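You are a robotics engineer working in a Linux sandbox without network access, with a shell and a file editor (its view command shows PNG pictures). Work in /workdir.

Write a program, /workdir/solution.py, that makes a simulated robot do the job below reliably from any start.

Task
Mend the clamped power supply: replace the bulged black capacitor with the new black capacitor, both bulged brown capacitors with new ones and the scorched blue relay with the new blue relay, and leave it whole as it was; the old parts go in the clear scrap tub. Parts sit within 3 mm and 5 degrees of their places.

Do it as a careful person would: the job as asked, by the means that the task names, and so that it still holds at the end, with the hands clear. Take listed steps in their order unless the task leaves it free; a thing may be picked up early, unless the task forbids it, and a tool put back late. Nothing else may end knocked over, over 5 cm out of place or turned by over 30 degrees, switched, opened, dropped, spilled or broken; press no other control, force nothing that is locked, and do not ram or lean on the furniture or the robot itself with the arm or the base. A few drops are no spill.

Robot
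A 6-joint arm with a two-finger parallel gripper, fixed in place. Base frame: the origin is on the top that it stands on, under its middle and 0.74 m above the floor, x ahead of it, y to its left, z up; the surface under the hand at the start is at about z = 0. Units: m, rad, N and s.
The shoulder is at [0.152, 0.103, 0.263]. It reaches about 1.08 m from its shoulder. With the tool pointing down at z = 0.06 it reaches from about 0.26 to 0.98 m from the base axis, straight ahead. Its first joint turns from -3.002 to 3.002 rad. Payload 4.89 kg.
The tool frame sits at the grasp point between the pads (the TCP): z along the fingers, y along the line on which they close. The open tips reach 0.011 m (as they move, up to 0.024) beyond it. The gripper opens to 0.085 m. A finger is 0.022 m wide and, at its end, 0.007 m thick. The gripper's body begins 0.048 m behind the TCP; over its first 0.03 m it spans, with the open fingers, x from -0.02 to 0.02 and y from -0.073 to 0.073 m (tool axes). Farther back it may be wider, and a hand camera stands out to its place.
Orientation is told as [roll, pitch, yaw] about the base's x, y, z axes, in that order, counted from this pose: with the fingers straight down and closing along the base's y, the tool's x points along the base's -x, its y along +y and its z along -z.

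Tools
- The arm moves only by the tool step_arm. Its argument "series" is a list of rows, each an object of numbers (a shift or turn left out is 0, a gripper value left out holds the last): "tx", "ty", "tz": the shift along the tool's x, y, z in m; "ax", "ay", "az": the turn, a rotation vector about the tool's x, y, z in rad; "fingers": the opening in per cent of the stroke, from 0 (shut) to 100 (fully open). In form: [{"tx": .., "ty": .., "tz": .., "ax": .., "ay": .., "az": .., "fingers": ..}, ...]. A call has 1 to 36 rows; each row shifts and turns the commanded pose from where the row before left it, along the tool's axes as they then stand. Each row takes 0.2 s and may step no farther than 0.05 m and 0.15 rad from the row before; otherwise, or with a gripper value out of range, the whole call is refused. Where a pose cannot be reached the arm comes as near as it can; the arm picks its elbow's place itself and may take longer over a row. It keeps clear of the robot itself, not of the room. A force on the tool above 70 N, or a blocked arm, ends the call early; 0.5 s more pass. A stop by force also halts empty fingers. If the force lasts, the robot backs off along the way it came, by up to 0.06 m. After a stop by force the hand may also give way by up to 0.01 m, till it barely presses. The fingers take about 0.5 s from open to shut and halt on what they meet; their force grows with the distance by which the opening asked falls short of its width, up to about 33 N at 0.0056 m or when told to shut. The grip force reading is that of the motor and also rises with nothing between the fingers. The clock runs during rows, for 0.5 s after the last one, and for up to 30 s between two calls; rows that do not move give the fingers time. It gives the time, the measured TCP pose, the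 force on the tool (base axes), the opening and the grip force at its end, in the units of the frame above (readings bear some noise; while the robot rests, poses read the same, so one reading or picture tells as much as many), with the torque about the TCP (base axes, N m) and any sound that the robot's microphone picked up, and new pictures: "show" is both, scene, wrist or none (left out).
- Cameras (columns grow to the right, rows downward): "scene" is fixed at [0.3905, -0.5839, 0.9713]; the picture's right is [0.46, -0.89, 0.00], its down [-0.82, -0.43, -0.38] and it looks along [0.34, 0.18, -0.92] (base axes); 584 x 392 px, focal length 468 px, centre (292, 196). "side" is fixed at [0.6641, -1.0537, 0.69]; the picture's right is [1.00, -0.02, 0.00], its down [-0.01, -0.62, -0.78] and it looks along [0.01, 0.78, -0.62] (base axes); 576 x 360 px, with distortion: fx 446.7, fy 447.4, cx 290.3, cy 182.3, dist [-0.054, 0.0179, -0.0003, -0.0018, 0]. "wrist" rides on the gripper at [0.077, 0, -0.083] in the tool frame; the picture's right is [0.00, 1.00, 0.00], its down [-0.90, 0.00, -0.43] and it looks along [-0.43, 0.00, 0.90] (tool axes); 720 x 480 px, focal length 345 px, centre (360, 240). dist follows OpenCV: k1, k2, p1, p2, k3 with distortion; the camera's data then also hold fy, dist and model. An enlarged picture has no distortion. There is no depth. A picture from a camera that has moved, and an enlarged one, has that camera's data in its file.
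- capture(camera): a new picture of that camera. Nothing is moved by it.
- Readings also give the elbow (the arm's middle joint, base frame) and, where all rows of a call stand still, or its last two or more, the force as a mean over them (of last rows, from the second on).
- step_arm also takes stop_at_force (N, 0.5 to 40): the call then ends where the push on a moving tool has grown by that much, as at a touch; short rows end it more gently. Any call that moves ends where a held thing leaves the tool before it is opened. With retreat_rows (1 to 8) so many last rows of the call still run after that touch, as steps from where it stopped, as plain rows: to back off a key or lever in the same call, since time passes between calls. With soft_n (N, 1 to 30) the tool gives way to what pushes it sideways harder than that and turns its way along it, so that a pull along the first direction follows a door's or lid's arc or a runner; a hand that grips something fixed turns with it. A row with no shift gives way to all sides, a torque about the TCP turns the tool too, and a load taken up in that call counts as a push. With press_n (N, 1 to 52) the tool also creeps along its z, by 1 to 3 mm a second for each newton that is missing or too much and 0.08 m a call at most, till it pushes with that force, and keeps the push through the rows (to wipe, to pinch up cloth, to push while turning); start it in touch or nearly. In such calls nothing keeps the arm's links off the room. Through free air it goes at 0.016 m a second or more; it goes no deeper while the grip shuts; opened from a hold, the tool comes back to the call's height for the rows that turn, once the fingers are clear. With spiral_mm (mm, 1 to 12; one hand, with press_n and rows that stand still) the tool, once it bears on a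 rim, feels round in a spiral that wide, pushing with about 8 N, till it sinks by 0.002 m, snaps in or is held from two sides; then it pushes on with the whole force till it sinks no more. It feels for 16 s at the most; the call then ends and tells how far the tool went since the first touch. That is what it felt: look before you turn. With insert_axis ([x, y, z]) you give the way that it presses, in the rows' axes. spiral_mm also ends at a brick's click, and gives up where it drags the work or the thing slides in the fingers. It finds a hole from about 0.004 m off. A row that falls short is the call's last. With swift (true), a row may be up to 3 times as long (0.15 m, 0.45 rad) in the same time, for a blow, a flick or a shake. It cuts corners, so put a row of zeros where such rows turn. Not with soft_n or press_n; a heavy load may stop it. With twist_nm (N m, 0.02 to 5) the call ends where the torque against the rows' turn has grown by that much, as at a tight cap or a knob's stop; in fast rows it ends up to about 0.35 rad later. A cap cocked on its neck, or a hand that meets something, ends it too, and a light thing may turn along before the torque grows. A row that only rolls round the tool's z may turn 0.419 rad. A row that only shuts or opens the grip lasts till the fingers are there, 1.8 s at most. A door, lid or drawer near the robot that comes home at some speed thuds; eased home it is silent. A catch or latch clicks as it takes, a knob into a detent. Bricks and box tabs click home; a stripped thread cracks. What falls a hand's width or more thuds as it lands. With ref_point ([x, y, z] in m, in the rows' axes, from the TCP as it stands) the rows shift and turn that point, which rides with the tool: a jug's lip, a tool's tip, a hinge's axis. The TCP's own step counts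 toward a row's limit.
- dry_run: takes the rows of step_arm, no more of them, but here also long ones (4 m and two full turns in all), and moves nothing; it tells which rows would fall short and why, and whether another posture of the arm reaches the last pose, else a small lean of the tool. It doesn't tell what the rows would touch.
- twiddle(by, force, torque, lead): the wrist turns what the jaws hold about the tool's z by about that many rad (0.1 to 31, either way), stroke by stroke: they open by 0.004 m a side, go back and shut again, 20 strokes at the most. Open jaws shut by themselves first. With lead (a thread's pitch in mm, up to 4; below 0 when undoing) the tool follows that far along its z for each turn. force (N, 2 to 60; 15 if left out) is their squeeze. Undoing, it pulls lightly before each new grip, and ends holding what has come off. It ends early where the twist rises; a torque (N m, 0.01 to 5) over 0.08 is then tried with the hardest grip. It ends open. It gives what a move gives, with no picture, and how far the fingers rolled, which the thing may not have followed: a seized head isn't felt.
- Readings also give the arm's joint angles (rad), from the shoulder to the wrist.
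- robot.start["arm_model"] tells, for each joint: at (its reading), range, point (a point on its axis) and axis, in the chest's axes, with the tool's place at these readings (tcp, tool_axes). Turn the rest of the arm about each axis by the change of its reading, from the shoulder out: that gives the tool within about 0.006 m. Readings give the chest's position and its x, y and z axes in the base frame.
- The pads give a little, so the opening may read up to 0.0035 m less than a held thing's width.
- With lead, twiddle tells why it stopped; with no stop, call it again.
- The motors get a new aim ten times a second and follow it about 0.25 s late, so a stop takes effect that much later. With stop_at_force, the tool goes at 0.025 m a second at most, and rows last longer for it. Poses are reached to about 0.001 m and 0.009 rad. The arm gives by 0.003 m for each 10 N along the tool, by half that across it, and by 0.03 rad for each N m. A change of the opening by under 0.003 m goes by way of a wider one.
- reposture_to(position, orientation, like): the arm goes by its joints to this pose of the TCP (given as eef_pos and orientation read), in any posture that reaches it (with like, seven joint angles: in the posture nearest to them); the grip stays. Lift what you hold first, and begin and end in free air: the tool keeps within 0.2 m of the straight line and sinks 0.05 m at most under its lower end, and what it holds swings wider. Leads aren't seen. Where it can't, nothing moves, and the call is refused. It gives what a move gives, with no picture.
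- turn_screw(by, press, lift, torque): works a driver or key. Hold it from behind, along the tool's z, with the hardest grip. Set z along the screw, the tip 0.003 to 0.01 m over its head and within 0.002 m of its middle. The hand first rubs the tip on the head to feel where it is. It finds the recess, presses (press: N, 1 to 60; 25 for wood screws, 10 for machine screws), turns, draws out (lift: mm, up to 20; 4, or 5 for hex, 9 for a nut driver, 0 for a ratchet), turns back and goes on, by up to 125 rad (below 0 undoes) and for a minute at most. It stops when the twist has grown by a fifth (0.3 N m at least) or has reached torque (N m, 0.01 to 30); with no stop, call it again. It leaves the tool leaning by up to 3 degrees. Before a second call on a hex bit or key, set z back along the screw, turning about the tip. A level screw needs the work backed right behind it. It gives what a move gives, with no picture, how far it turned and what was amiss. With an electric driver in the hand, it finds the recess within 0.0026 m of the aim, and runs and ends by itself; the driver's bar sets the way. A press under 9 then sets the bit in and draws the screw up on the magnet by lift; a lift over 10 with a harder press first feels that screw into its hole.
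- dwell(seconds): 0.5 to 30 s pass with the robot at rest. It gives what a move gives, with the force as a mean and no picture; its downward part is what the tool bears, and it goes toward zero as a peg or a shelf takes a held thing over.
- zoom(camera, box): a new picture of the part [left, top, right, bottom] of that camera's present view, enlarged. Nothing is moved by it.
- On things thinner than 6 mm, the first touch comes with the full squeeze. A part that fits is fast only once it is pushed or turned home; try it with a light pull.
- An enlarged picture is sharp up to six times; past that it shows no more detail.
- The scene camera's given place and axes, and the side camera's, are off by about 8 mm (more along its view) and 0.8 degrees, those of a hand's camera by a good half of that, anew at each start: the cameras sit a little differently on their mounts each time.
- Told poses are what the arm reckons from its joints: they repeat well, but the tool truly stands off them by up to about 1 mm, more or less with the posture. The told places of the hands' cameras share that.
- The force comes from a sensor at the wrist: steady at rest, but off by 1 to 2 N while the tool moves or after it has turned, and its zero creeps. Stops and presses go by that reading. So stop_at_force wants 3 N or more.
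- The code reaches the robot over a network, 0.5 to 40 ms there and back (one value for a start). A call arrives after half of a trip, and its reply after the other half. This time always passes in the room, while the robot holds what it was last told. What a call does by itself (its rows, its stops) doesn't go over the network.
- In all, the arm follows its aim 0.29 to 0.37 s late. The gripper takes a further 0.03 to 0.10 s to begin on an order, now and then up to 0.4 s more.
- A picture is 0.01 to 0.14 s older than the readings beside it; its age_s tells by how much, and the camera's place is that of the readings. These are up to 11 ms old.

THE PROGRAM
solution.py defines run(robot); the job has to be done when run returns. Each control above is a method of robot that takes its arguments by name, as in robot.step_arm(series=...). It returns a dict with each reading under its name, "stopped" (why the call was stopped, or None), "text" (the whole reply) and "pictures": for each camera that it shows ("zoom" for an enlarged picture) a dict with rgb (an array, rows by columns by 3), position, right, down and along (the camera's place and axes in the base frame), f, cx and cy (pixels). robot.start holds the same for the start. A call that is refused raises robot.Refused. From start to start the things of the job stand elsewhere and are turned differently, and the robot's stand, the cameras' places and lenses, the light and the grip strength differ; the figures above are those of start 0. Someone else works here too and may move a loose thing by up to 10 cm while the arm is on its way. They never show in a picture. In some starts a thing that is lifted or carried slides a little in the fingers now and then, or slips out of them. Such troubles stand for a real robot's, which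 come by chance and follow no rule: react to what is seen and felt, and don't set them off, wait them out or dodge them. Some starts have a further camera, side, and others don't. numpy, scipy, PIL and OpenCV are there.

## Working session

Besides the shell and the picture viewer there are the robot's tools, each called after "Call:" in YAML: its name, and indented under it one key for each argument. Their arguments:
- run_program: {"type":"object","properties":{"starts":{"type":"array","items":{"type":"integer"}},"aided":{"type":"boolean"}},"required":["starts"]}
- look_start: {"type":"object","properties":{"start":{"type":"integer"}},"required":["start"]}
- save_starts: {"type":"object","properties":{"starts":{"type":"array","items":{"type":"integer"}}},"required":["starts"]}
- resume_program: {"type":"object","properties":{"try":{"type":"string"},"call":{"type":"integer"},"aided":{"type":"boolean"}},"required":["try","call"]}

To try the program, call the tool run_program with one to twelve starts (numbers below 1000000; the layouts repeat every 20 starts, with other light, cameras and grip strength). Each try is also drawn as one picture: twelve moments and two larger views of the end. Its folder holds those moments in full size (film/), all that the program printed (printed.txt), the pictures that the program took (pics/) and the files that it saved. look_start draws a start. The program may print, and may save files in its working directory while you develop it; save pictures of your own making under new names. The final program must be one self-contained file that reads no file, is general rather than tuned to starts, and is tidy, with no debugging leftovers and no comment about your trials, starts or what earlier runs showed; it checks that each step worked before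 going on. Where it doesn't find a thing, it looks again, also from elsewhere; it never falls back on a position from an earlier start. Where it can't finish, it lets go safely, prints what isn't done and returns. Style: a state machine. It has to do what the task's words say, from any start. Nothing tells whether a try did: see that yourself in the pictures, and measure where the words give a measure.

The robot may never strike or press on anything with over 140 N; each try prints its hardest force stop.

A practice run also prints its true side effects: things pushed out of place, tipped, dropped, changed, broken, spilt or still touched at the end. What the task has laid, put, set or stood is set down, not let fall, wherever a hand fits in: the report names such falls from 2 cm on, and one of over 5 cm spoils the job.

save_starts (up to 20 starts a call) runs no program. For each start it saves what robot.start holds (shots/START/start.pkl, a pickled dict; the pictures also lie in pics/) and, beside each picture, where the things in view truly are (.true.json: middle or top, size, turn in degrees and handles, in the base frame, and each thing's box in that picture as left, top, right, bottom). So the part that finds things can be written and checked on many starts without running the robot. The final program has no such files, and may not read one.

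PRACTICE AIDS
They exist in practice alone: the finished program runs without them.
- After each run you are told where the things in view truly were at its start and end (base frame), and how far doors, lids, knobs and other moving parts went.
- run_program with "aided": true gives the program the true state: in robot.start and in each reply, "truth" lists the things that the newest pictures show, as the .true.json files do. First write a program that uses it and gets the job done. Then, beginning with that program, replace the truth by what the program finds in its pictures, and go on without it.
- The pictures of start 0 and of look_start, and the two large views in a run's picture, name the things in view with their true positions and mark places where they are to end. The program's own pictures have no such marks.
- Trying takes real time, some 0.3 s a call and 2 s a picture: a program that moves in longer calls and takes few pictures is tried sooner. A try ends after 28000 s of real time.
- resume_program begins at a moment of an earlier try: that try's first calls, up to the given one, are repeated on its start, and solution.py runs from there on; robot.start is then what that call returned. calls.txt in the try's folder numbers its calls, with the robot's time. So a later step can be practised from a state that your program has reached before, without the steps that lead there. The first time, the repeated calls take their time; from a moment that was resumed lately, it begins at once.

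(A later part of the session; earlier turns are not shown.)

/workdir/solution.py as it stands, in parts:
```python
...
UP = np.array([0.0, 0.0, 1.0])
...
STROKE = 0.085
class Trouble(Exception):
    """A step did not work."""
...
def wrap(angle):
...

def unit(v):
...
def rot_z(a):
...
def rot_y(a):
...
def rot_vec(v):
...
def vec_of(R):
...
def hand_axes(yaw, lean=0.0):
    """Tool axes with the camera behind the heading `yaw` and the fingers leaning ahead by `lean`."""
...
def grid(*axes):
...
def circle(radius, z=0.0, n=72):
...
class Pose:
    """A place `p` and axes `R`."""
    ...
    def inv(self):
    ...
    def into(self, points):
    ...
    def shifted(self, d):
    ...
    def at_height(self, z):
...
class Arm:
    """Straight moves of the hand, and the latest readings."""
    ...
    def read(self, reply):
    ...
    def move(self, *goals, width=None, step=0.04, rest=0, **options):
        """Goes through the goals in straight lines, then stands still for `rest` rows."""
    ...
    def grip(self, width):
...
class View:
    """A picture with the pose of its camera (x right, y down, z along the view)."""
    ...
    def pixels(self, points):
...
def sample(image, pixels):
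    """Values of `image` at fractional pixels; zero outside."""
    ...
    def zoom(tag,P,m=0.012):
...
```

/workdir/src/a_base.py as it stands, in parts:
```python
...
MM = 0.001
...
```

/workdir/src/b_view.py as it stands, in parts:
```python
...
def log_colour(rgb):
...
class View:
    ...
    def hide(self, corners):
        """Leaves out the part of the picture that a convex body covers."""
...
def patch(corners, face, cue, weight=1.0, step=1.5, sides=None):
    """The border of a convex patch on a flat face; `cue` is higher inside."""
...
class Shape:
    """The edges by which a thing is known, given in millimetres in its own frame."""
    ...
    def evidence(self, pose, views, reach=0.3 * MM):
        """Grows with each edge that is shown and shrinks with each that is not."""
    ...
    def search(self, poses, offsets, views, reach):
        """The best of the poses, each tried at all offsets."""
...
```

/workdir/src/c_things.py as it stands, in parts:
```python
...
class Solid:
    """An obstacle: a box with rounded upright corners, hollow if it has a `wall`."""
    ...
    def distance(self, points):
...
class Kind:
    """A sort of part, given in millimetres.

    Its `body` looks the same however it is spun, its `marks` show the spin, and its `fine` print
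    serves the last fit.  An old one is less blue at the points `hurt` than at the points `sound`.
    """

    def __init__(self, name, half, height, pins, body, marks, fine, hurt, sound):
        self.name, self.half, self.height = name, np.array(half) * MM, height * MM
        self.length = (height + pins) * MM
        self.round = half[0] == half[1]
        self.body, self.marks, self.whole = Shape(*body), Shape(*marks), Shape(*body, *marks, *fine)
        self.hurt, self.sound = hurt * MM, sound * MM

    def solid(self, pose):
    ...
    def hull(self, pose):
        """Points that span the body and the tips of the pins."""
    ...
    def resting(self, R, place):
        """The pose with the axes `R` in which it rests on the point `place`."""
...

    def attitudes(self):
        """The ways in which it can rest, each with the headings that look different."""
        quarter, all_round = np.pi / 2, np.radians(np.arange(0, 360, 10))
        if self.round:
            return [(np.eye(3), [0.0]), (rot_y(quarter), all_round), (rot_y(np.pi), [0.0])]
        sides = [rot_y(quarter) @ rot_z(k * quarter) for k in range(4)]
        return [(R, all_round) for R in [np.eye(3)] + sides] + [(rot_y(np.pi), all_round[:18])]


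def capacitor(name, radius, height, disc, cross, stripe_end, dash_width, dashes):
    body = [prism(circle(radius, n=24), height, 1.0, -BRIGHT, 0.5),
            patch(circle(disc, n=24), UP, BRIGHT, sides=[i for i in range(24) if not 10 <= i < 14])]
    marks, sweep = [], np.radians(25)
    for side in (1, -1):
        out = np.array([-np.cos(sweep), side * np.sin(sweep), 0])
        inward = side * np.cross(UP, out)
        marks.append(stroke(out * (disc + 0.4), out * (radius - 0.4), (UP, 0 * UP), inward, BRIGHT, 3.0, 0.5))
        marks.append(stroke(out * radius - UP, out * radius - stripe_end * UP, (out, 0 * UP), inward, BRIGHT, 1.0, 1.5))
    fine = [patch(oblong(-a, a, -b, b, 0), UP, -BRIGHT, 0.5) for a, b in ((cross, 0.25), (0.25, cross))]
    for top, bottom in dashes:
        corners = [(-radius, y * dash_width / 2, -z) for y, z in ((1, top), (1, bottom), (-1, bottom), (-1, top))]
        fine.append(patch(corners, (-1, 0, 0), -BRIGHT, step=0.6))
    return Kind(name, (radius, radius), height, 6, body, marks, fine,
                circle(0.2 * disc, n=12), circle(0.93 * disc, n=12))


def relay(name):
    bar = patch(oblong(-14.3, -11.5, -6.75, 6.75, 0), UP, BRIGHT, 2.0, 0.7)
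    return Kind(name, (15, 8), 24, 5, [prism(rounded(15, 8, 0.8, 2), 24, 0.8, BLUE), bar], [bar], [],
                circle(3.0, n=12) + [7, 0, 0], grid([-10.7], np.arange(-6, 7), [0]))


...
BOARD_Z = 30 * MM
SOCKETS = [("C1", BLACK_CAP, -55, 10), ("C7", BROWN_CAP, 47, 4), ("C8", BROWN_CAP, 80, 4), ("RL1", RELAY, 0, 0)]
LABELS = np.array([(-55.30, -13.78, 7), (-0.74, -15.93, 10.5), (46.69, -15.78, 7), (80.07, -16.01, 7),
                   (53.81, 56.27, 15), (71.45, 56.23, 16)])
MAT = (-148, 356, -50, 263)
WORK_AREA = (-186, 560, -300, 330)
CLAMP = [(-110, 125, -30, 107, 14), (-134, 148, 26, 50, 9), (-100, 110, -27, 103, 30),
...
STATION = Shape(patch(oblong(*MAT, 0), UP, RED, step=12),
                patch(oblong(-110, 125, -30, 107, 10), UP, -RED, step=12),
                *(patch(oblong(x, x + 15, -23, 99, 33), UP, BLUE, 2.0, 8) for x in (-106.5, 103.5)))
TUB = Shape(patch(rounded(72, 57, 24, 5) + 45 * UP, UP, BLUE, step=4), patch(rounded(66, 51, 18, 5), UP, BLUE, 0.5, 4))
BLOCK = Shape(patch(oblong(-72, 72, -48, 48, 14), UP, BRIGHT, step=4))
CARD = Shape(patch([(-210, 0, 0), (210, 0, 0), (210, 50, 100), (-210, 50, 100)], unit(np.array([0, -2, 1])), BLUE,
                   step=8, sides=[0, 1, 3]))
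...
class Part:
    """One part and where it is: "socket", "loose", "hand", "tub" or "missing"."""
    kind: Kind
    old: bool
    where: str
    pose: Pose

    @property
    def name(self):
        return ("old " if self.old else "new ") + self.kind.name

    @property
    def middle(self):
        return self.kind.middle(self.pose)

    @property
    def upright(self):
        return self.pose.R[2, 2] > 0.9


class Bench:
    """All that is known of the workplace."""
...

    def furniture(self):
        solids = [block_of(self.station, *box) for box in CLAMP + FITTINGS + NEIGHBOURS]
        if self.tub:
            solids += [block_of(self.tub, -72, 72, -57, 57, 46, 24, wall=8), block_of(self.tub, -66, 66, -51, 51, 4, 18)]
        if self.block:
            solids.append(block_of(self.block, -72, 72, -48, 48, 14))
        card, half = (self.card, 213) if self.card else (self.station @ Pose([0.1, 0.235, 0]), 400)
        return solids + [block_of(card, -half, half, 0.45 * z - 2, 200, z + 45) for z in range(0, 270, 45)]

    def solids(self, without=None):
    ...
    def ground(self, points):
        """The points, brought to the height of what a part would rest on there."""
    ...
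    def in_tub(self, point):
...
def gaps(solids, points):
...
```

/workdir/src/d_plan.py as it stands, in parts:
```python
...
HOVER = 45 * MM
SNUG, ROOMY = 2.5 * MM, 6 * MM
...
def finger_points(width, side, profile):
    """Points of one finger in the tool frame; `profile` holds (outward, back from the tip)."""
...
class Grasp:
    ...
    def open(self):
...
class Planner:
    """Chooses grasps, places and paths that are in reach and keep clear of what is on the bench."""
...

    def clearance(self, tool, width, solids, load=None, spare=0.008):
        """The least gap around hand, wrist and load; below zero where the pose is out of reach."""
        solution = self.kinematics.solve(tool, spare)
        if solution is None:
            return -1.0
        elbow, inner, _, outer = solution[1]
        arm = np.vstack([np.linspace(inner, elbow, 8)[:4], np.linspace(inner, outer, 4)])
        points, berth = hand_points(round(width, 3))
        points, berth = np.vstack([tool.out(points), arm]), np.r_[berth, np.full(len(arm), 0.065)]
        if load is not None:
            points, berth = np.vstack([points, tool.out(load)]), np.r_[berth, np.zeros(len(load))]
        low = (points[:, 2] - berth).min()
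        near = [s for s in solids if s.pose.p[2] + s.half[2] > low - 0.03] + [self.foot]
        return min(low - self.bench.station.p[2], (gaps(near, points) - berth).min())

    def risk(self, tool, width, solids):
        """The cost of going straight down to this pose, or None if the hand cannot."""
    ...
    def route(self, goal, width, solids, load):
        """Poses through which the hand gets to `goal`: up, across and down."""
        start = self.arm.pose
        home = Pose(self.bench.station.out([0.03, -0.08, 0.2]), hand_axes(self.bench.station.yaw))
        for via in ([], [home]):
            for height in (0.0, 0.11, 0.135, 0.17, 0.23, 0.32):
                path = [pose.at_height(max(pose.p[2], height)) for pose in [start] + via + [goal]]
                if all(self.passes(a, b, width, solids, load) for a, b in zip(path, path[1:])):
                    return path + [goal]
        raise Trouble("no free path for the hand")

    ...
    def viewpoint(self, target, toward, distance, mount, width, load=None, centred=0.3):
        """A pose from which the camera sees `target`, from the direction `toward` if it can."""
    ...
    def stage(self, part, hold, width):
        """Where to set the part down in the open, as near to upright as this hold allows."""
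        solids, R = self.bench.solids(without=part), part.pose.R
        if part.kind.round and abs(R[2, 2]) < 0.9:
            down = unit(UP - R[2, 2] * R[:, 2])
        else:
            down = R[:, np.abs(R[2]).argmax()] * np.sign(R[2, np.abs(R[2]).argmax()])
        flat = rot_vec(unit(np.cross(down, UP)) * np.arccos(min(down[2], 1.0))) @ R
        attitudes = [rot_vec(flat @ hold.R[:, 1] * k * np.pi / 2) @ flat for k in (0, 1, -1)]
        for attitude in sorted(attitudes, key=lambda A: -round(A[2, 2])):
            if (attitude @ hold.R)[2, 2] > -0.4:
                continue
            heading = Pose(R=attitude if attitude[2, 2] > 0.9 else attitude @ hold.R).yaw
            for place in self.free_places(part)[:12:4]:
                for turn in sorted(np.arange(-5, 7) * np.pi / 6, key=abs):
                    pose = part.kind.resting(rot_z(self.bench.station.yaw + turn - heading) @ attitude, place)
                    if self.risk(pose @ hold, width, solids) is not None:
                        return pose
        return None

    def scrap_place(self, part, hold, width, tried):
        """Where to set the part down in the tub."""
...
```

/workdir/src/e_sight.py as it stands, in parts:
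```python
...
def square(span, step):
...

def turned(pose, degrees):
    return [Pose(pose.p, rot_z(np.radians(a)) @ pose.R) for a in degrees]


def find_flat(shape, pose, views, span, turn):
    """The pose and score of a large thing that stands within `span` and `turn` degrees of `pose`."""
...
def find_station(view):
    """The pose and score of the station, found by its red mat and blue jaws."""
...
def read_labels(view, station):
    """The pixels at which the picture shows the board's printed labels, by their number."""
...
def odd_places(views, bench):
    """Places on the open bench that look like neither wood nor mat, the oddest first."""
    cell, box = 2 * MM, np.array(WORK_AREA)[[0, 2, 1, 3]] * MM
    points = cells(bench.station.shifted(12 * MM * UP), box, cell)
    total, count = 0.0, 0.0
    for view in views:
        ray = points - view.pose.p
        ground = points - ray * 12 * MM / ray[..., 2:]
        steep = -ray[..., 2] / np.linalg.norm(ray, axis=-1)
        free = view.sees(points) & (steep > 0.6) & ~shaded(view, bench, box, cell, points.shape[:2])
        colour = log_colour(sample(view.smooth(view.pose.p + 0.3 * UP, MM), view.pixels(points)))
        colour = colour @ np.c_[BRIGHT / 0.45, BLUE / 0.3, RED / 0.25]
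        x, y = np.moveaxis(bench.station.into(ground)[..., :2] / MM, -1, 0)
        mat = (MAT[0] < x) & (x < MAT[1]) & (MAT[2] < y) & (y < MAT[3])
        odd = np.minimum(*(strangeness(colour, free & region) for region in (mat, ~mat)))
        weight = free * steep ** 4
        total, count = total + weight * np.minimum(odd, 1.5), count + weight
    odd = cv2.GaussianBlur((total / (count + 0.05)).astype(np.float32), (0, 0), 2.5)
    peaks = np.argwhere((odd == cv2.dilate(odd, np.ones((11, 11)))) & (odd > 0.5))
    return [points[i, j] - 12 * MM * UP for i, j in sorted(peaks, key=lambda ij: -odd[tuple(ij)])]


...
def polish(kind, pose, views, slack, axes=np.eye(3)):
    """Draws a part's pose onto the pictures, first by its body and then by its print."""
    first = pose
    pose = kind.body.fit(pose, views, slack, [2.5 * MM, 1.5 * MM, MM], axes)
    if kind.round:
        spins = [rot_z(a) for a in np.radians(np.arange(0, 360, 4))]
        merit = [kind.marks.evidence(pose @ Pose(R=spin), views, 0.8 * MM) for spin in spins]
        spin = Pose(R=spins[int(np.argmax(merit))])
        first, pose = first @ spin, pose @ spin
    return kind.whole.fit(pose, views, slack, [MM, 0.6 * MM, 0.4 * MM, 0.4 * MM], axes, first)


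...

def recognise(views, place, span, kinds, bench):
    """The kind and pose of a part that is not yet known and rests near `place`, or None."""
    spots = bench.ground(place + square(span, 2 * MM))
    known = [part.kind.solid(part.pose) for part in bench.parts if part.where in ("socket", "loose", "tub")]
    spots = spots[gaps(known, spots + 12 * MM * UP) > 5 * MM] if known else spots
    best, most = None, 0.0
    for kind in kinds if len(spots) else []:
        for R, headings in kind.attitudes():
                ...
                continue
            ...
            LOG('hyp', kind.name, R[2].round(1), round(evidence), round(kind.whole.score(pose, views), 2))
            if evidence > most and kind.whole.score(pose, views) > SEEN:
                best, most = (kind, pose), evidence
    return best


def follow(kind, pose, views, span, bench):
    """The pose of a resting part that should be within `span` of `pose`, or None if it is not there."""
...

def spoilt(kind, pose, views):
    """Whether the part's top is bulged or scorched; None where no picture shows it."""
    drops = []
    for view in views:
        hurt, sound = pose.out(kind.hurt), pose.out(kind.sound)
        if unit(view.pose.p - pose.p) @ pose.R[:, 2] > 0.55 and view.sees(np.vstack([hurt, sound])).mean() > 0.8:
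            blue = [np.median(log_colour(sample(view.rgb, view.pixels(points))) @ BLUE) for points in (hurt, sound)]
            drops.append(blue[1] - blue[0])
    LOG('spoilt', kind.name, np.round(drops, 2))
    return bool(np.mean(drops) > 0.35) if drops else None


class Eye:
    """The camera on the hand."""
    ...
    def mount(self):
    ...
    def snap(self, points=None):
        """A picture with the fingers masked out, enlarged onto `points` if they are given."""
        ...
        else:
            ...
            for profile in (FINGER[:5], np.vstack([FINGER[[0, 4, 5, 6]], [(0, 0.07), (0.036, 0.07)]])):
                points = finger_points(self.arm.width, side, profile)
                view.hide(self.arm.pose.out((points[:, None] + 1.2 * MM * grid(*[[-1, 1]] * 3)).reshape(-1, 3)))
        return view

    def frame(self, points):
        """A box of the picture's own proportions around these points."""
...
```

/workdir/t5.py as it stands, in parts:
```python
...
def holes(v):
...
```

```bash
cd /workdir; python - <<'E'
s=open('src/c_things.py').read()
s=s.replace('''    serves the last fit.  An old one is less blue at the points `hurt` than at the points `sound`.
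''','''    serves the last fit.  An old one is less blue at the points `hurt` than at the points `sound`.
    `socket` is what is printed on the board at its place.
''')
s=s.replace("body, marks, fine, hurt, sound):","body, marks, fine, hurt, sound, socket):")
s=s.replace('''        self.hurt, self.sound = hurt * MM, sound * MM
''','''        self.hurt, self.sound, self.socket = hurt * MM, sound * MM, Shape(*socket)
''')
s=s.replace('''    def attitudes(self):''','''    def levelled(self, R):
        """The nearest axes to `R` in which it can rest."""
        if self.round and abs(R[2, 2]) < 0.8:
            up = unit(UP - R[2, 2] * R[:, 2])
        else:
            face = 2 if self.round else np.abs(R[2]).argmax()
            up = R[:, face] * np.sign(R[2, face])
        return rot_vec(unit(np.cross(up, UP)) * np.arccos(min(up[2], 1.0))) @ R

    def attitudes(self):''')
s=s.replace('''def capacitor(name''','''def holes(*places):
    return [patch(circle(radius, n=16) + [x, y, 0], UP, cue, 2.0)
            for x, y in places for radius, cue in ((1.25, -BRIGHT), (2.2, BLUE))]


def capacitor(name''')
s=s.replace('''    return Kind(name, (radius, radius), height, 6, body, marks, fine,
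                circle(0.2 * disc, n=12), circle(0.93 * disc, n=12))''','''    return Kind(name, (radius, radius), height, 6, body, marks, fine,
                circle(0.2 * disc, n=12), circle(0.93 * disc, n=12), holes((-5, -3.3), (-5, 3.3), (5, 0)))''')
s=s.replace('''grid([-10.7], np.arange(-6, 7), [0]))''','''grid([-10.7], np.arange(-6, 7), [0]),
                holes((-10.8, -4.8), (-10.8, 4.8), (6, 0), (12, 0)))''')
s=s.replace("WORK_AREA = (-186, 560, -300, 330)","WORK_AREA = (-186, 560, -280, 330)")
open('src/c_things.py','w').write(s)
s=open('src/d_plan.py').read()
a=s.index("        solids, R = self.bench.solids(without=part), part.pose.R"); b=s.index("        attitudes = [rot_vec")
s=s[:a]+'''        solids, flat = self.bench.solids(without=part), part.kind.levelled(part.pose.R)
'''+s[b:]
s=s.replace('''        attitudes = [rot_vec(flat @ hold.R[:, 1] * k * np.pi / 2) @ flat for k in (0, 1, -1)]
''','''        attitudes = [part.kind.levelled(rot_vec(flat @ hold.R[:, 1] * k * np.pi / 2) @ flat) for k in (0, 1, -1)]
''')
open('src/d_plan.py','w').write(s)
s=open('src/e_sight.py').read()
s=s.replace('''    drops = []
''','''    blues = []
''').replace('''            blue = [np.median(log_colour(sample(view.rgb, view.pixels(points))) @ BLUE) for points in (hurt, sound)]
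            drops.append(blue[1] - blue[0])
    LOG('spoilt', kind.name, np.round(drops, 2))
    return bool(np.mean(drops) > 0.35) if drops else None
''','''            blues.append([np.median(log_colour(sample(view.rgb, view.pixels(p))) @ BLUE) for p in (hurt, sound)])
    LOG('spoilt', kind.name, np.round(blues, 2).tolist())
    if not blues:
        return None
    hurt, sound = np.mean(blues, 0)
    return bool(hurt < min(sound - 0.3, 0.3))
''')
s=s.replace('''    peaks = np.argwhere((odd == cv2.dilate(odd, np.ones((11, 11)))) & (odd > 0.5))
''','''    _, patches, stats, _ = cv2.connectedComponentsWithStats((odd > 0.5).astype(np.uint8))
    small = (patches > 0) & (stats[patches, cv2.CC_STAT_AREA] * cell ** 2 < 0.008)
    peaks = np.argwhere((odd == cv2.dilate(odd, np.ones((11, 11)))) & small)
''')
open('src/e_sight.py','w').write(s)
E
cat > src/f_states.py <<'E'


# ---------------------------------------------------------------------------- the state machine

# Turn and lean of the hand, and the camera's place in the station frame in millimetres.
CALIBRATION_VIEWS = [(-1.57, -0.6, 10, -10, 210), (0, -0.7, 40, -10, 240), (0, -0.3, -20, -120, 240),
                     (0, 0, -130, 0, 200), (1.57, -0.3, -110, -50, 230), (1.57, 0.1, 130, -110, 220),
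                     (2.7, -0.1, 100, -50, 250)]
SURVEY_STOPS = [(-110, -90), (-60, 160), (160, 130), (380, 130), (370, -90), (150, -90)]
# Where the pins are tried after a miss, in millimetres along the tool's x and y.
PROBES = [(0, 0), (0.8, 0), (-0.8, 0), (0, 0.8), (0, -0.8), (1.6, 0), (-1.6, 0)]
SETBACKS = 16


@dataclass
class Job:
    """One place on the board, with the part that is to leave it and the part that has been put in."""
    label: str
    seat: Pose
    old: Part
    new: Part = None


class Mender:
    """Each state is a method that does one step, checks it and returns the next state."""

    def __init__(self, robot):
        self.robot, self.arm = robot, Arm(robot)
        self.eye = Eye(robot, self.arm)
        self.bench = self.planner = None
        self.jobs, self.job, self.part, self.grasp, self.hold = [], None, None, None, None
        self.setbacks = self.restagings = 0

    def run(self):
        state = self.locate
        while state:
            try:
                LOG('STATE', state.__name__, self.part and self.part.name)
                state = state()
            except (Trouble, self.robot.Refused) as trouble:
                print(f"{state.__name__}: {trouble}")
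                self.setbacks += 1
                if state == self.finish:
                    state = None
                else:
                    state = self.recover if self.setbacks <= SETBACKS else self.finish
        self.report()

    # -- states

    def locate(self):
        """Finds the station roughly, in a fixed camera or else with the camera on the hand."""
        self.go(self.arm.pose.at_height(max(self.arm.pose.p[2], 0.33)), width=STROKE)
        for view in self.first_views():
            station, score = find_station(view)
            if score > 0.45:
                self.bench = Bench(station)
                self.planner = Planner(self.arm, self.bench)
                return self.calibrate
        raise Trouble("the power supply is not in sight")

    def calibrate(self):
        """Learns the board's exact place, and the camera's mount, from the labels on the board."""
        bench = self.bench
        view = self.look(bench.station.out([0.05, 0.0, 0.0]), UP, 0.33)
        station, score = find_flat(STATION, bench.station, [view], 0.05, 4)
        if score < 0.35:
            raise Trouble("the power supply is not where it seemed to be")
        bench.station = station
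        labels = station.out(np.c_[LABELS[:, :2] * MM, np.full(len(LABELS), BOARD_Z)])
        views, tools, sightings = [], [], []
        for turn, lean, *place in CALIBRATION_VIEWS:
            axes = hand_axes(station.yaw + turn, lean)
            tool = Pose(station.out(np.array(place) * MM) - axes @ self.eye.mount.p, axes)
            if self.planner.clearance(tool, STROKE, bench.solids()) > 15 * MM:
                self.travel(tool, rest=2)
                views.append(self.eye.snap(around(labels, 15 * MM)))
                tools.append(self.arm.told)
                sightings.append(read_labels(views[-1], station))
        bench.station = self.eye.calibrate(views, tools, sightings, station)
        for label, kind, x, y in SOCKETS:
            seat = bench.seat(kind, x, y)
            self.jobs.append(Job(label, seat, Part(kind, True, "socket", seat)))
            bench.parts += [self.jobs[-1].old, Part(kind, False, "missing", None)]
        return self.survey

    def survey(self):
        """Looks over the whole bench for the tub, the block, the card and the parts that are missing."""
        bench = self.bench
        stops = bench.station.out(np.c_[SURVEY_STOPS, np.zeros(len(SURVEY_STOPS))] * MM)
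        stops = stops + self.setbacks * 0.015 * unit(rot_z(2.4 * self.setbacks)[0]) / (1 + self.setbacks / 4)
        views = [self.look(stop, UP, 0.3, centred=2.0) for stop in stops]
        bench.tub = self.find_furniture(TUB, bench.tub, (250, 163), views, 0.25)
        bench.block = self.find_furniture(BLOCK, bench.block, (250, 18), views, 0.45)
        bench.card = self.find_furniture(CARD, bench.card, (100, 280), views, 0.25)
        places = odd_places(views, bench)
        LOG('places', [np.round(bench.station.into(p)[:2] * 1e3).tolist() for p in places])
        for part in self.parts("loose"):
            if not places or part.kind.solid(part.pose).distance(np.array(places) + 0.012 * UP).min() > 4 * MM:
                part.where = "missing"
        bench.strangers = []
        for place in places[:14]:
            if gaps(self.known_solids(), place + 0.012 * UP) > 6 * MM:
                if not (self.parts("missing") and self.identify(place, 14 * MM)):
                    bench.strangers.append(Solid(Pose(place), [0.015, 0.015, 0.04], 0.015))
        return self.comb if self.parts("missing") else self.choose

    def comb(self):
        """Looks closely at the board, the tub and the block for a part that is not on the open bench."""
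        bench = self.bench
        tiles = [bench.station.out(grid(np.arange(-85, 110, 45), [-10, 38, 86], [0]) * MM)]
        tiles += [frame.out(grid([-45, 0, 45], [-23, 23], [0]) * MM) for frame in (bench.tub, bench.block) if frame]
        tiles += [bench.station.out(grid([-135, 150], [-10, 38, 86], [0]) * MM)]
        last_seen = [part.middle for part in self.parts("missing") if part.pose] or [bench.station.out([0.25, 0, 0])]
        for tile in sorted(np.vstack(tiles), key=lambda tile: np.linalg.norm(tile - last_seen[0])):
            self.identify(bench.ground(tile[None])[0], 26 * MM)
            if not self.parts("missing"):
                return self.choose
        for part in self.parts("missing"):
            part.searches += 1
            if part.old and part.pose and bench.in_tub(part.middle):
                part.where = "tub"
        return self.choose

    def choose(self):
        """Picks the next part to move, in the order of the task."""
        if any(part.searches < 2 for part in self.parts("missing")):
            return self.survey
        for self.job in self.jobs:
            kind = self.job.old.kind
            strays = [part for part in self.parts("loose") if part.old]
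            spares = [part for part in self.parts("loose") if not part.old and part.kind is kind]
            if strays:
                self.part = strays[0]
            elif self.job.new or not spares:
                continue
            elif self.job.old.where == "socket":
                self.part = self.job.old
            else:
                self.part = self.part if self.part in spares else min(spares, key=self.awkwardness)
            return self.take
        return self.inspect

    def take(self):
        """Grips the chosen part, pulls it free and lifts it."""
        part, seated = self.part, self.part.where == "socket"
        direct = self.hover_over(part)
        if not seated:
            self.sight(part, 12 * MM)
            direct = self.hover_over(part)
        self.arm.move(part.pose @ self.grasp.tool, step=5 * MM, rest=1, stop_at_force=7)
        if self.arm.stopped:
            part.where = part.where if seated else "missing"
            raise Trouble(f"the fingers met something beside the {part.name}")
        if not seated:
            self.centre_on(part)
        planned = part.pose @ self.grasp.tool
        self.arm.grip(0.0)
        if not -5 * MM < self.arm.width - self.grasp.width < 2 * MM:
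            part.where = "missing"
            raise Trouble(f"the {part.name} is not between the fingers")
        off = planned.into(self.arm.pose.p) * [1, 0, 1]
        self.hold, part.where = self.grasp.tool @ Pose(off), "hand"
        self.go(self.arm.pose.shifted(14 * MM * UP), step=3.5 * MM)
        LOG('lifted', self.arm.width, self.arm.force, 'pop' in self.arm.reply['text'])
        return self.scrap if part.old else self.insert if direct else self.restage

    def scrap(self):
        """Sets the old part down on the floor of the tub."""
        part, tried = self.part, []
        for attempt in range(6):
            if self.bench.tub is None or attempt and not self.tub_stands():
                self.find_tub()
            pose = self.planner.scrap_place(part, self.hold, self.grasp.width + 2 * SNUG, tried)
            if pose is None:
                raise Trouble("no place in the tub can be reached")
            tool = pose @ self.hold
            self.travel(tool.shifted(0.06 * UP))
            if not self.tub_stands():
                continue
            early = self.set_down(tool)
            if (early < 9 * MM or attempt > 2 and early < 0.03) and self.tub_stands():
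                self.release("tub")
                return self.choose
            tried.append(part.middle)
            self.go(tool.shifted(0.06 * UP))
        raise Trouble("the tub does not take the part")

    def restage(self):
        """Sets the new part down in the open, upright if the hold allows, to take it afresh."""
        part = self.part
        self.restagings += 1
        pose = self.planner.stage(part, self.hold, self.grasp.open)
        if pose is None:
            raise Trouble(f"no place to set the {part.name} down")
        self.travel((pose @ self.hold).shifted(0.03 * UP), rest=2)
        if self.sight_held():
            pose = part.kind.resting(part.kind.levelled(part.pose.R), self.bench.ground(part.middle[None])[0])
            if self.planner.risk(pose @ self.hold, self.grasp.open, self.bench.solids()) is None:
                pose = self.planner.stage(part, self.hold, self.grasp.open) or pose
                self.travel((pose @ self.hold).shifted(0.03 * UP))
            self.go((pose @ self.hold).shifted(0.02 * UP))
        if self.set_down(pose @ self.hold) > 9 * MM:
            self.bench.strangers.append(part.kind.solid(pose))
            raise Trouble("something lies where the part was to stand")
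        self.release("loose")
        part.pose = part.kind.resting(pose.R, self.bench.ground(part.middle[None])[0])
        if self.restagings > 12:
            return self.finish
        return self.choose

    def insert(self):
        """Presses the new part into its socket until it clicks."""
        part, job = self.part, self.job
        probes = iter(PROBES)
        self.travel((job.seat @ self.hold).shifted(HOVER * UP), rest=2)
        seat = self.sight_socket()
        for attempt in range(len(PROBES) + 3):
            tool = seat @ self.hold
            if tool.R[2, 2] > -0.88 or self.planner.risk(tool, self.grasp.width + 2 * SNUG, self.bench.solids()) is None:
                return self.restage
            probe = next(probes, None)
            if probe is None:
                break
            tool = tool.shifted(rot_z(tool.yaw) @ [*probe, 0] * MM)
            if self.press(tool):
                self.release("socket", SNUG)
                part.pose, job.new = job.seat, part
                return self.check
            self.go(tool.shifted(12 * MM * UP), rest=2)
            before = self.hold
            if self.sight_held() and np.linalg.norm(part.kind.hull(self.hold.inv()) - part.kind.hull(before.inv()), axis=1).max() > MM:
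                probes = iter(PROBES)
        print(f"insert: the {part.name} does not go into {job.label}")
        self.setbacks += 3
        return self.restage

    def check(self):
        """Sees that the part just put in sits in its place."""
        self.verify(self.job, [self.eye.snap(around(self.part.kind.hull(self.part.pose), 8 * MM))])
        return self.choose

    def inspect(self):
        """Looks at the whole row of new parts once more."""
        done = [job for job in self.jobs if job.new]
        for job in done:
            middle = job.new.middle
            self.verify(job, [self.look(middle, self.bench.station.R @ [-0.3, -0.5, 1], 0.2, 0.03)])
        return self.finish if all(job.new for job in done) else self.choose

    def recover(self):
        """Gets the hand clear after a setback, and goes on from what is known."""
        if not self.jobs:
            return self.locate
        if self.hold:
            self.go(self.arm.pose.shifted(0.02 * UP))
            return self.scrap if self.part.old and self.setbacks % 3 else self.restage
        if self.grasp and self.arm.width < self.grasp.open:
            self.arm.grip(self.grasp.open)
        self.rise()
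        return self.choose if self.bench.tub and self.setbacks % 3 else self.survey

    def finish(self):
        """Sets down what is still held, and takes the hand clear of the work."""
        if self.hold:
            pose = self.planner.stage(self.part, self.hold, self.grasp.open)
            try:
                if pose:
                    self.travel((pose @ self.hold).shifted(0.03 * UP))
            finally:
                if self.hold:
                    self.arm.move(self.arm.pose.at_height(0.01), step=3 * MM, stop_at_force=4)
                    self.release("loose")
        self.rise()
        if self.planner:
            self.travel(self.planner.home, STROKE)

    def report(self):
        left = [] if self.jobs else ["the power supply was not found, so nothing was replaced"]
        for job in self.jobs:
            if job.old.where != "tub":
                left.append(f"the {job.old.name} of {job.label} is not in the tub")
            if job.new is None:
                left.append(f"{job.label} has no new {job.old.kind.name}")
        print("Not done: " + "; ".join(left) + "." if left else "The power supply is mended.")

    # -- knowledge

    def parts(self, where):
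        return [part for part in self.bench.parts if part.where == where]

    def known_solids(self):
        return [part.kind.solid(part.pose) for part in self.parts("socket") + self.parts("loose")] + [self.planner.foot]

    def awkwardness(self, part):
        grasp, direct = self.planner.grasp(part, self.job.seat)
        return (grasp is None) + (not direct) + np.linalg.norm(part.middle - self.job.seat.p)

    # -- looking

    def first_views(self):
        """Pictures that may show the station: from the fixed cameras, then from a sweep of the hand."""
        fixed = [name for name in self.robot.start["pictures"] if name != "wrist"]
        for bearing in (None, 0.0, -0.7, 0.7, -1.4, 1.4):
            if bearing is not None:
                place = self.arm.kinematics.foot + rot_z(bearing) @ [0.45, 0, 0]
                self.go(Pose(place, hand_axes(bearing)).at_height(0.38), rest=2)
            yield self.eye.snap()
            for name in fixed:
                height, width = self.robot.start["pictures"][name]["rgb"].shape[:2]
                yield View(self.robot.zoom(camera=name, box=[0, 0, width, height])["pictures"]["zoom"])

    def look(self, target, toward, distance, size=None, centred=0.3):
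        """Takes the camera to where it sees `target`; the picture is enlarged to `size` around it."""
        width = self.arm.width if self.hold else STROKE
        tool = self.planner.viewpoint(target, toward, distance, self.eye.mount, width, self.load(), centred)
        if tool is None:
            raise Trouble("the camera cannot get there")
        self.travel(tool, None if self.hold else STROKE, rest=2)
        return self.snap_past_load(None if size is None else around(target, size))

    def snap_past_load(self, points=None):
        view = self.eye.snap(points)
        if self.hold:
            view.hide(around(self.part.kind.hull(self.part.pose), 2 * MM))
        return view

    def find_furniture(self, shape, last, usual, views, least):
        """The pose of the tub, the block or the card; it is sought widely if it is not where it was."""
        for guess, span, turn in ((last, 0.012, 4), (self.bench.station @ Pose([*np.array(usual) * MM, 0]), 0.17, 32)):
            if guess:
                pose, score = find_flat(shape, guess, views, span, turn)
                LOG('furniture', usual, np.round(self.bench.station.into(pose.p) * 1e3), round(np.degrees(pose.yaw - self.bench.station.yaw)), round(score, 2))
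                if score > least * (1.5 if guess is last else 1):
                    return pose
        return None

    def find_tub(self):
        bench = self.bench
        views = [self.look(bench.station.out([x, y, 0]), UP, 0.33) for x, y in ((0.2, 0.14), (0.33, 0.12))]
        bench.tub = self.find_furniture(TUB, bench.tub, (250, 163), views, 0.2)
        if bench.tub is None:
            raise Trouble("the tub is not in sight")

    def tub_stands(self):
        """Whether the tub is still where it was last seen."""
        pose, score = find_flat(TUB, self.bench.tub, [self.snap_past_load()], 9 * MM, 3)
        off = np.linalg.norm(pose.p - self.bench.tub.p)
        LOG('tub', round(score, 2), round(off * 1e3, 1))
        return score > 0.2 and off < 5 * MM

    def identify(self, place, span):
        """Looks closely at a place, and notes the missing part that rests there, if one does."""
        bench, middle, size = self.bench, place + 0.018 * UP, span + 0.025
        kinds = list(dict.fromkeys(part.kind for part in self.parts("missing")))
        side = rot_z(self.arm.kinematics.bearing(place))[:, 1]
        side = side * np.sign(side @ (self.arm.pose.p - place) + 1e-9)
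        views = [self.look(middle, UP + 0.35 * way * side, 0.2, size) for way in (1, -1)]
        found = recognise(views, place, span, kinds, bench, 0.4)
        if found and found[1].R[2, 2] < 0.9:
            kind, pose = found
            along = pose.R[:, 2] if abs(pose.R[2, 2]) < 0.9 else np.cross(side, UP)
            views += [self.look(kind.middle(pose), UP + 0.9 * way * along, 0.2, 0.035) for way in (1, -1)]
            found = recognise(views, bench.ground(kind.middle(pose)[None])[0], 6 * MM, [kind], bench, 0.4)
        if not found or found[0].whole.score(found[1], views) < SEEN:
            return False
        return self.note(*found, spoilt(*found, views))

    def note(self, kind, pose, old):
        """Enters a part that has been found as the missing one that it is."""
        matches = [part for part in self.parts("missing") if part.kind is kind and old in (None, part.old)]
        if not matches:
            return False
        part = matches[0]
        part.pose, part.searches = pose, 0
        part.where = "tub" if part.old and self.bench.in_tub(part.middle) else "loose"
        LOG('found', part.name, part.where, part)
        return True

    def sight(self, part, span):
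        """Measures a loose part from where the hand is."""
        views = [self.eye.snap(around(part.kind.hull(part.pose), span))]
        pose = follow(part.kind, part.pose, views, span, self.bench)
        if pose is None or spoilt(part.kind, pose, views) not in (None, part.old):
            part.where = "missing"
            raise Trouble(f"the {part.name} is no longer there")
        part.pose = pose
        LOG('sighted', part)

    def sight_held(self, view=None):
        """Measures how the part sits in the fingers; returns whether it could be seen."""
        part, tool = self.part, self.arm.pose
        view = view or self.eye.snap(around(part.kind.hull(part.pose), 8 * MM))
        pose = follow_held(part.kind, self.arm.pose @ self.hold.inv(), view, self.arm.pose.R)
        if pose:
            part.pose, self.hold = pose, pose.inv() @ self.arm.pose
            LOG('held', part)
        return pose is not None

    def sight_socket(self):
        """Measures the held part and its socket in one picture, and returns the seat as it is seen."""
        kind, seat = self.part.kind, self.job.seat
        socket = seat.shifted(-kind.height * UP)
        view = self.eye.snap(np.vstack([around(kind.hull(self.part.pose), 6 * MM), around(socket.p, 12 * MM)]))
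        self.sight_held(view)
        view.hide(around(kind.hull(self.part.pose), MM))
        seen = kind.socket.fit(socket, [view], [MM, MM, 1e-5, 1e-4, 1e-4, 0.002], [MM, 0.6 * MM, 0.4 * MM])
        LOG('socket', socket.into(seen.p) * 1e3, round(kind.socket.score(seen, [view]), 2), kind.socket.evidence(seen, [view]))
        return seen.shifted(kind.height * UP) if kind.socket.evidence(seen, [view]) > 5 else seat

    def verify(self, job, views):
        """Takes a part for loose again if the pictures show that it does not sit in its place."""
        part, kind = job.new, job.new.kind
        pose = polish(kind, job.seat, views, [3 * MM, 3 * MM, 3 * MM, 0.05, 0.05, 0.2])
        off = np.linalg.norm(kind.hull(pose) - kind.hull(job.seat), axis=1).max()
        LOG('verify', job.label, job.seat.into(pose.p) * 1e3, np.degrees(vec_of(job.seat.R.T @ pose.R)), round(kind.whole.score(pose, views), 2))
        if kind.whole.score(pose, views) < 0.35:
            job.new, part.where = None, "missing"
        elif off > 2.5 * MM:
            job.new, part.where, part.pose = None, "loose", pose

    # -- moving

    def load(self):
        """The outline of what the hand holds, in the tool frame."""
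        return self.part.kind.hull(self.hold.inv()) if self.hold else None

    def go(self, *goals, **options):
        """A move that should meet nothing."""
        self.arm.move(*goals, **options)
        self.feel_load()
        if self.arm.stopped:
            raise Trouble(f"the hand was stopped: {self.arm.stopped}")
        if np.linalg.norm(self.arm.pose.p - goals[-1].p) > 8 * MM:
            raise Trouble("the hand fell short")

    def feel_load(self):
        """Follows the held part, and notices if it has left the fingers."""
        if self.hold:
            self.part.pose = self.arm.pose @ self.hold.inv()
            if self.arm.width < self.grasp.width - 6 * MM or "left the tool" in (self.arm.stopped or ""):
                self.hold, self.part.where = None, "missing"
                raise Trouble(f"the {self.part.name} slipped out")

    def travel(self, goal, width=None, rest=0):
        path = self.planner.route(goal, max(width or 0, self.arm.width), self.bench.solids(), self.load())
        self.go(*path, width=width, rest=rest)

    def rise(self):
        if self.arm.pose.p[2] < 0.11:
            self.arm.move(self.arm.pose.at_height(0.11), step=0.02)

    def hover_over(self, part):
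        """Chooses the grasp and goes above it; returns whether the part can go straight into its socket."""
        grasp, direct = self.planner.grasp(part, self.job.seat)
        if grasp is None:
            part.where = "missing" if part.where == "loose" else part.where
            raise Trouble(f"the fingers cannot get at the {part.name}")
        self.grasp = grasp
        LOG('grasp', round(grasp.width * 1e3), round(grasp.play * 1e3), round(np.degrees(grasp.lean)), direct, grasp.tool.p * 1e3)
        self.travel((part.pose @ grasp.tool).shifted(HOVER * UP), grasp.open, rest=2)
        return direct

    def centre_on(self, part):
        """With the fingers beside the part, makes sure that it is still there and centres on it."""
        before = part.pose
        self.sight(part, 4 * MM)
        shift = part.middle - part.kind.middle(before)
        LOG('centre', shift * 1e3)
        if np.linalg.norm(shift) > 3 * MM:
            raise Trouble(f"the {part.name} has moved")
        tool = (before @ self.grasp.tool).shifted(shift * [1, 1, 0])
        self.grasp.tool = part.pose.inv() @ tool
        if np.linalg.norm(tool.p - self.arm.pose.p) > 0.5 * MM:
            self.go(tool)

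    def set_down(self, tool):
        """Lowers the held part until it touches; returns how far above `tool` that was."""
        self.arm.move(tool.shifted(12 * MM * UP), step=4 * MM, stop_at_force=5)
        self.feel_load()
        if not self.arm.stopped:
            self.arm.move(tool.shifted(-7 * MM * UP), step=1.2 * MM, stop_at_force=4)
            self.feel_load()
        LOG('set down', (self.arm.pose.p - tool.p) * 1e3, self.arm.force, bool(self.arm.stopped))
        return self.arm.pose.p[2] - tool.p[2]

    def release(self, where, play=None):
        """Opens the fingers a little, and lifts them off the part."""
        self.part.where, self.hold = where, None
        self.arm.grip(self.grasp.width + 2 * (play or (SNUG if where == "tub" else self.grasp.play)))
        self.go(self.arm.pose.shifted(HOVER * UP), step=0.012, rest=2)

    def press(self, tool):
        """Lowers the pins onto the socket and, if they enter, presses them home at the pose `tool`."""
        above = tool.shifted(9 * MM * UP)
        if vec_of(self.arm.pose.R.T @ tool.R) @ vec_of(self.arm.pose.R.T @ tool.R) > 0.02 ** 2:
            self.go(tool.at_height(self.arm.pose.p[2]))
        for _ in range(2):
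            self.arm.move(above, step=4 * MM, rest=1, stop_at_force=5)
            self.feel_load()
            if self.arm.stopped:
                return False
        rest = self.arm.force[2]
        LOG('aim', (self.arm.pose.p - above.p) * 1e3, vec_of(self.arm.pose.R @ above.R.T) * 1e3)
        for force, depth in ((7, 2 * MM), (9, 5 * MM)):
            self.arm.move(tool.shifted(-depth * UP), step=MM, stop_at_force=force)
            self.feel_load()
            left, clicked = self.arm.pose.p[2] - tool.p[2], "snap" in self.arm.reply["text"]
            LOG('press', round(left * 1e3, 2), self.arm.force, clicked, bool(self.arm.stopped))
            if clicked or left > 4.5 * MM:
                break
        if self.arm.force[2] - rest > 5:
            self.go(self.arm.pose.shifted(0.25 * MM * (self.arm.force[2] - rest - 2) * UP))
        return clicked or left < MM


def run(robot):
    Mender(robot).run()
E
python - <<'E'
s=open('/workdir/src/e_sight.py').read()
s=s.replace('''def turned(pose''','''def around(points, margin):
    """The corners of a small cube around each point."""
    return (np.reshape(points, (-1, 1, 3)) + margin * grid(*[[-1, 1]] * 3)).reshape(-1, 3)


def turned(pose''')
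s=s.replace('''                points = finger_points(self.arm.width, side, profile)
                view.hide(self.arm.pose.out((points[:, None] + 1.2 * MM * grid(*[[-1, 1]] * 3)).reshape(-1, 3)))
''','''                view.hide(self.arm.pose.out(around(finger_points(self.arm.width, side, profile), MM)))
''')
s=s.replace("def recognise(views, place, span, kinds, bench):","def recognise(views, place, span, kinds, bench, least):").replace("kind.whole.score(pose, views) > SEEN:\n                best","kind.whole.score(pose, views) > least:\n                best")
s=s.replace('''def spoilt(kind''','''def follow_held(kind, pose, view, axes):
    """The pose of a part in the fingers that should be near `pose`, or None if it cannot be made out."""
    turn = 0.1 if kind.round else 0.01
    loose = [4 * MM, 0.5 * MM, 4 * MM, turn, 0.2, turn]
    firm = polish(kind, pose, [view], [0.3 * MM, 0.5 * MM, 0.1 * MM, 0.01, 0.005, turn], axes)
    middle = Pose(kind.middle(pose), axes)
    poses = [middle @ Pose(R=rot_y(a)) @ middle.inv() @ pose for a in np.radians(np.arange(-30, 31, 5))]
    slid = kind.body.search(poses, square(12 * MM, 1.5 * MM)[:, [0, 2, 1]] @ axes.T, [view], 1.2 * MM)
    options = [firm] + [polish(kind, start, [view], loose, axes) for start in (pose, slid)]
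    scores = [kind.whole.score(option, [view]) for option in options]
    fine = [kind.whole.score(option, [view], 0.12 * MM) for option in options]
    for option, a, b in zip(options, scores, fine):
        LOG('  inhand', (option.p - pose.p) @ axes * 1e3, np.degrees(vec_of(option.R @ pose.R.T) @ axes), round(a, 2), round(b, 2))
    best = int(np.argmax(np.array(fine) * [1.08, 1, 0.98]))
    return options[best] if scores[best] > 0.45 else None


def spoilt(kind''')
open('/workdir/src/e_sight.py','w').write(s)
s=open('/workdir/src/c_things.py').read()
s=s.replace('''    pose: Pose

    @property
    def name''','''    pose: Pose
    searches: int = 0

    @property
    def name''')
open('/workdir/src/c_things.py','w').write(s)
s=open('/workdir/src/d_plan.py').read()
s=s.replace('''    def clearance(self''','''    @property
    def home(self):
        return Pose(self.bench.station.out([0.03, -0.08, 0.2]), hand_axes(self.bench.station.yaw))

    def clearance(self''')
s=s.replace('''        home = Pose(self.bench.station.out([0.03, -0.08, 0.2]), hand_axes(self.bench.station.yaw))
        for via in ([], [home]):''','''        for via in ([], [self.home]):''')
open('/workdir/src/d_plan.py','w').write(s)
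E
cat > debug_tail.py <<'E'


import pickle as _pk, time as _time, traceback as _tb, builtins as _bi
np.set_printoptions(suppress=True, precision=2, linewidth=200)
_D = dict(lines=[], calls=[], truth={}, m=None, t=0, npic=0, all=[])
def _fmt(a):
    if isinstance(a, Part):
        m = _D['m']; S = m.bench.station
        out = f"{np.round(S.into(a.middle)*1e3,1)} ax{np.round(a.pose.R[:,2]@S.R,3).tolist()} yaw{np.degrees(wrap(a.pose.yaw-S.yaw)):.1f}"
        c = a.pose.out(-a.kind.length/2*UP)
        T = [t for t in _D['all'] if 'centre' in t and a.kind.name in t['name']]
        if T:
            t = min(T, key=lambda t: np.linalg.norm(t['centre']-c))
            out += f" TRUE {t['name'][:4]} d{np.round((c-t['centre'])*1e3,1)} dyaw{np.degrees(wrap(a.pose.yaw-np.radians(t['yaw']))):.1f} tilt{t['tilt']}"
        return out
    return str(a)
def LOG(*a):
    _D['lines'].append(f"[{_D['t']:.0f}s c{len(_D['calls'])} p{_D['npic']}] " + ' '.join(map(_fmt, a)))
def print(*a):
    LOG('PRINT', *a); _bi.print(f"[{_D['t']:.0f}s]", *a)
class _Spy:
    def __init__(s, robot): s.r = robot; s.start = robot.start; s.Refused = robot.Refused
    def __getattr__(s, name):
        def call(**k):
            o = getattr(s.r, name)(**k)
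            rec = dict(o); rec['pictures'] = {c: {**p, 'rgb': cv2.imencode('.png', np.ascontiguousarray(p['rgb']))[1]} for c, p in (o.get('pictures') or {}).items()}
            _D['npic'] += len(rec['pictures']); _D['t'] = o.get('time_s', _D['t'])
            if o.get('truth'): _D['all'] = o['truth']
            _D['calls'].append((name, k, rec))
            if 'heard' in o['text']: LOG('heard', [l for l in o['text'].split('\n') if 'heard' in l])
            if o.get('stopped') and 'as much as was asked' not in o['stopped']: LOG('stopped', o['stopped'][:150])
            return o
        return call
_rec = []
def _wrap(name):
    f = globals()[name]
    def g(*a, **k):
        r = f(*a, **k)
        _rec.append((name, len(_D['calls']), _pack(a), _pack(r)))
        return r
    globals()[name] = g
def _pack(a):
    if isinstance(a, View): return ('V', a.index, a.pose.p, a.pose.R, cv2.imencode('.png', a.mask.astype(np.uint8))[1])
    if isinstance(a, Pose): return ('P', a.p, a.R)
    if isinstance(a, Kind): return ('K', a.name)
    if isinstance(a, Shape): return ('S', [k for k, v in globals().items() if v is a][0])
    if isinstance(a, Bench): return ('B', _pack([a.station, a.tub, a.block, a.card]), [(p.kind.name, p.old, p.where, _pack(p.pose)) for p in a.parts])
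    if isinstance(a, (list, tuple)): return [_pack(x) for x in a]
    return a
_init = View.__init__
def _vinit(self, *a, **k):
    _init(self, *a, **k); self.index = len(_D['calls']) - 1
View.__init__ = _vinit
for _n in ('recognise', 'follow', 'follow_held', 'odd_places', 'find_flat', 'solve_mount'): _wrap(_n)
def run(robot):
    t0 = _time.time()
    m = _D['m'] = Mender(_Spy(robot))
    try:
        m.run()
    except Exception:
        print(_tb.format_exc()[-900:])
    _bi.print('robot s', _D['t'], 'calls', len(_D['calls']), 'pics', _D['npic'], 'cpu', round(_time.process_time()), 'real', round(_time.time() - t0))
    open('log.txt', 'w').write('\n'.join(_D['lines']) + '\n')
    _pk.dump(dict(calls=_D['calls'], rec=_rec, start=dict(robot.start), corr=_pack(m.eye.correction), mount=_pack(m.eye.mount), bench=m.bench and _pack(m.bench)), open('data.pkl', 'wb'))
E
cat > build.sh <<'E'
#!/bin/bash
# build.sh debug|final
cd /workdir
if [ "$1" = final ]; then cat src/*.py | grep -v '^ *LOG(' > solution.py; else cat src/*.py debug_tail.py $2 > solution.py; fi
python -c "import ast;ast.parse(open('solution.py').read())"; wc -l solution.py
E
chmod +x build.sh; ./build.sh debug; python -c "import solution"
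```

```text
1708 solution.py
```

Call:
run_program:
  starts: [0]
  aided: true

```text
start 0: the program ran to its end; ended at 461 s after 290 calls; force stops 0; side effects: none; picture: runs/008_start0/film.png
truly, at the start (base frame, m): new black capacitor middle [0.761, -0.571, 0.021], turned 67.0 degrees; new brown capacitor middle [0.566, -0.465, 0.018], turned -167.0 degrees; new brown capacitor middle [0.631, -0.426, 0.018], turned 104.0 degrees; new blue relay middle [0.531, -0.354, 0.015], turned 25.0 degrees; bulged black capacitor middle [0.525, -0.239, 0.045], turned -45.0 degrees; bulged brown capacitor middle [0.593, -0.315, 0.042], turned -45.0 degrees; bulged brown capacitor middle [0.616, -0.338, 0.042], turned -45.0 degrees; scorched blue relay middle [0.557, -0.285, 0.04], turned -45.0 degrees; tub top [0.849, -0.346, 0.004], turned -45.0 degrees; white spacer middle [0.377, -0.123, 0.02], turned -45.0 degrees; wing nut middle [0.404, -0.086, 0.023], turned -45.0 degrees; black knob middle [0.436, -0.054, 0.022], turned -45.0 degrees; white spacer middle [0.35, -0.095, 0.02], turned -45.0 degrees; orange blade fuse middle [0.459, -0.013, 0.017], turned -45.0 degrees; black heat sink middle [0.5, 0.009, 0.026], turned -45.0 degrees; brass thumb nut middle [0.368, -0.049, 0.021], turned -45.0 degrees
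truly, at the end (base frame, m): new black capacitor middle [0.525, -0.239, 0.045], turned -45.0 degrees; new brown capacitor middle [0.616, -0.338, 0.042], turned -45.0 degrees; new brown capacitor middle [0.593, -0.315, 0.042], turned -45.0 degrees; new blue relay middle [0.557, -0.285, 0.04], turned -45.0 degrees; bulged black capacitor middle [0.81, -0.325, 0.025], turned -40.0 degrees; bulged brown capacitor middle [0.875, -0.38, 0.022], turned -39.0 degrees; bulged brown capacitor middle [0.865, -0.326, 0.022], turned 51.0 degrees; scorched blue relay middle [0.839, -0.358, 0.019], turned -39.0 degrees; tub top [0.849, -0.346, 0.004], turned -45.0 degrees; new parts block middle [0.746, -0.449, 0.007], turned -45.0 degrees; white spacer middle [0.377, -0.123, 0.02], turned -45.0 degrees; wing nut middle [0.404, -0.086, 0.023], turned -45.0 degrees; white spacer middle [0.35, -0.095, 0.02], turned -45.0 degrees; black knob middle [0.436, -0.054, 0.022], turned -45.0 degrees; clear scrap tub middle [0.849, -0.346, 0.023], turned -45.0 degrees; brass thumb nut middle [0.368, -0.049, 0.021], turned -45.0 degrees
[294s] insert: the new brown capacitor does not go into C7
[461s] The power supply is mended.
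robot s 460.7 calls 290 pics 92 cpu 25 real 539
```

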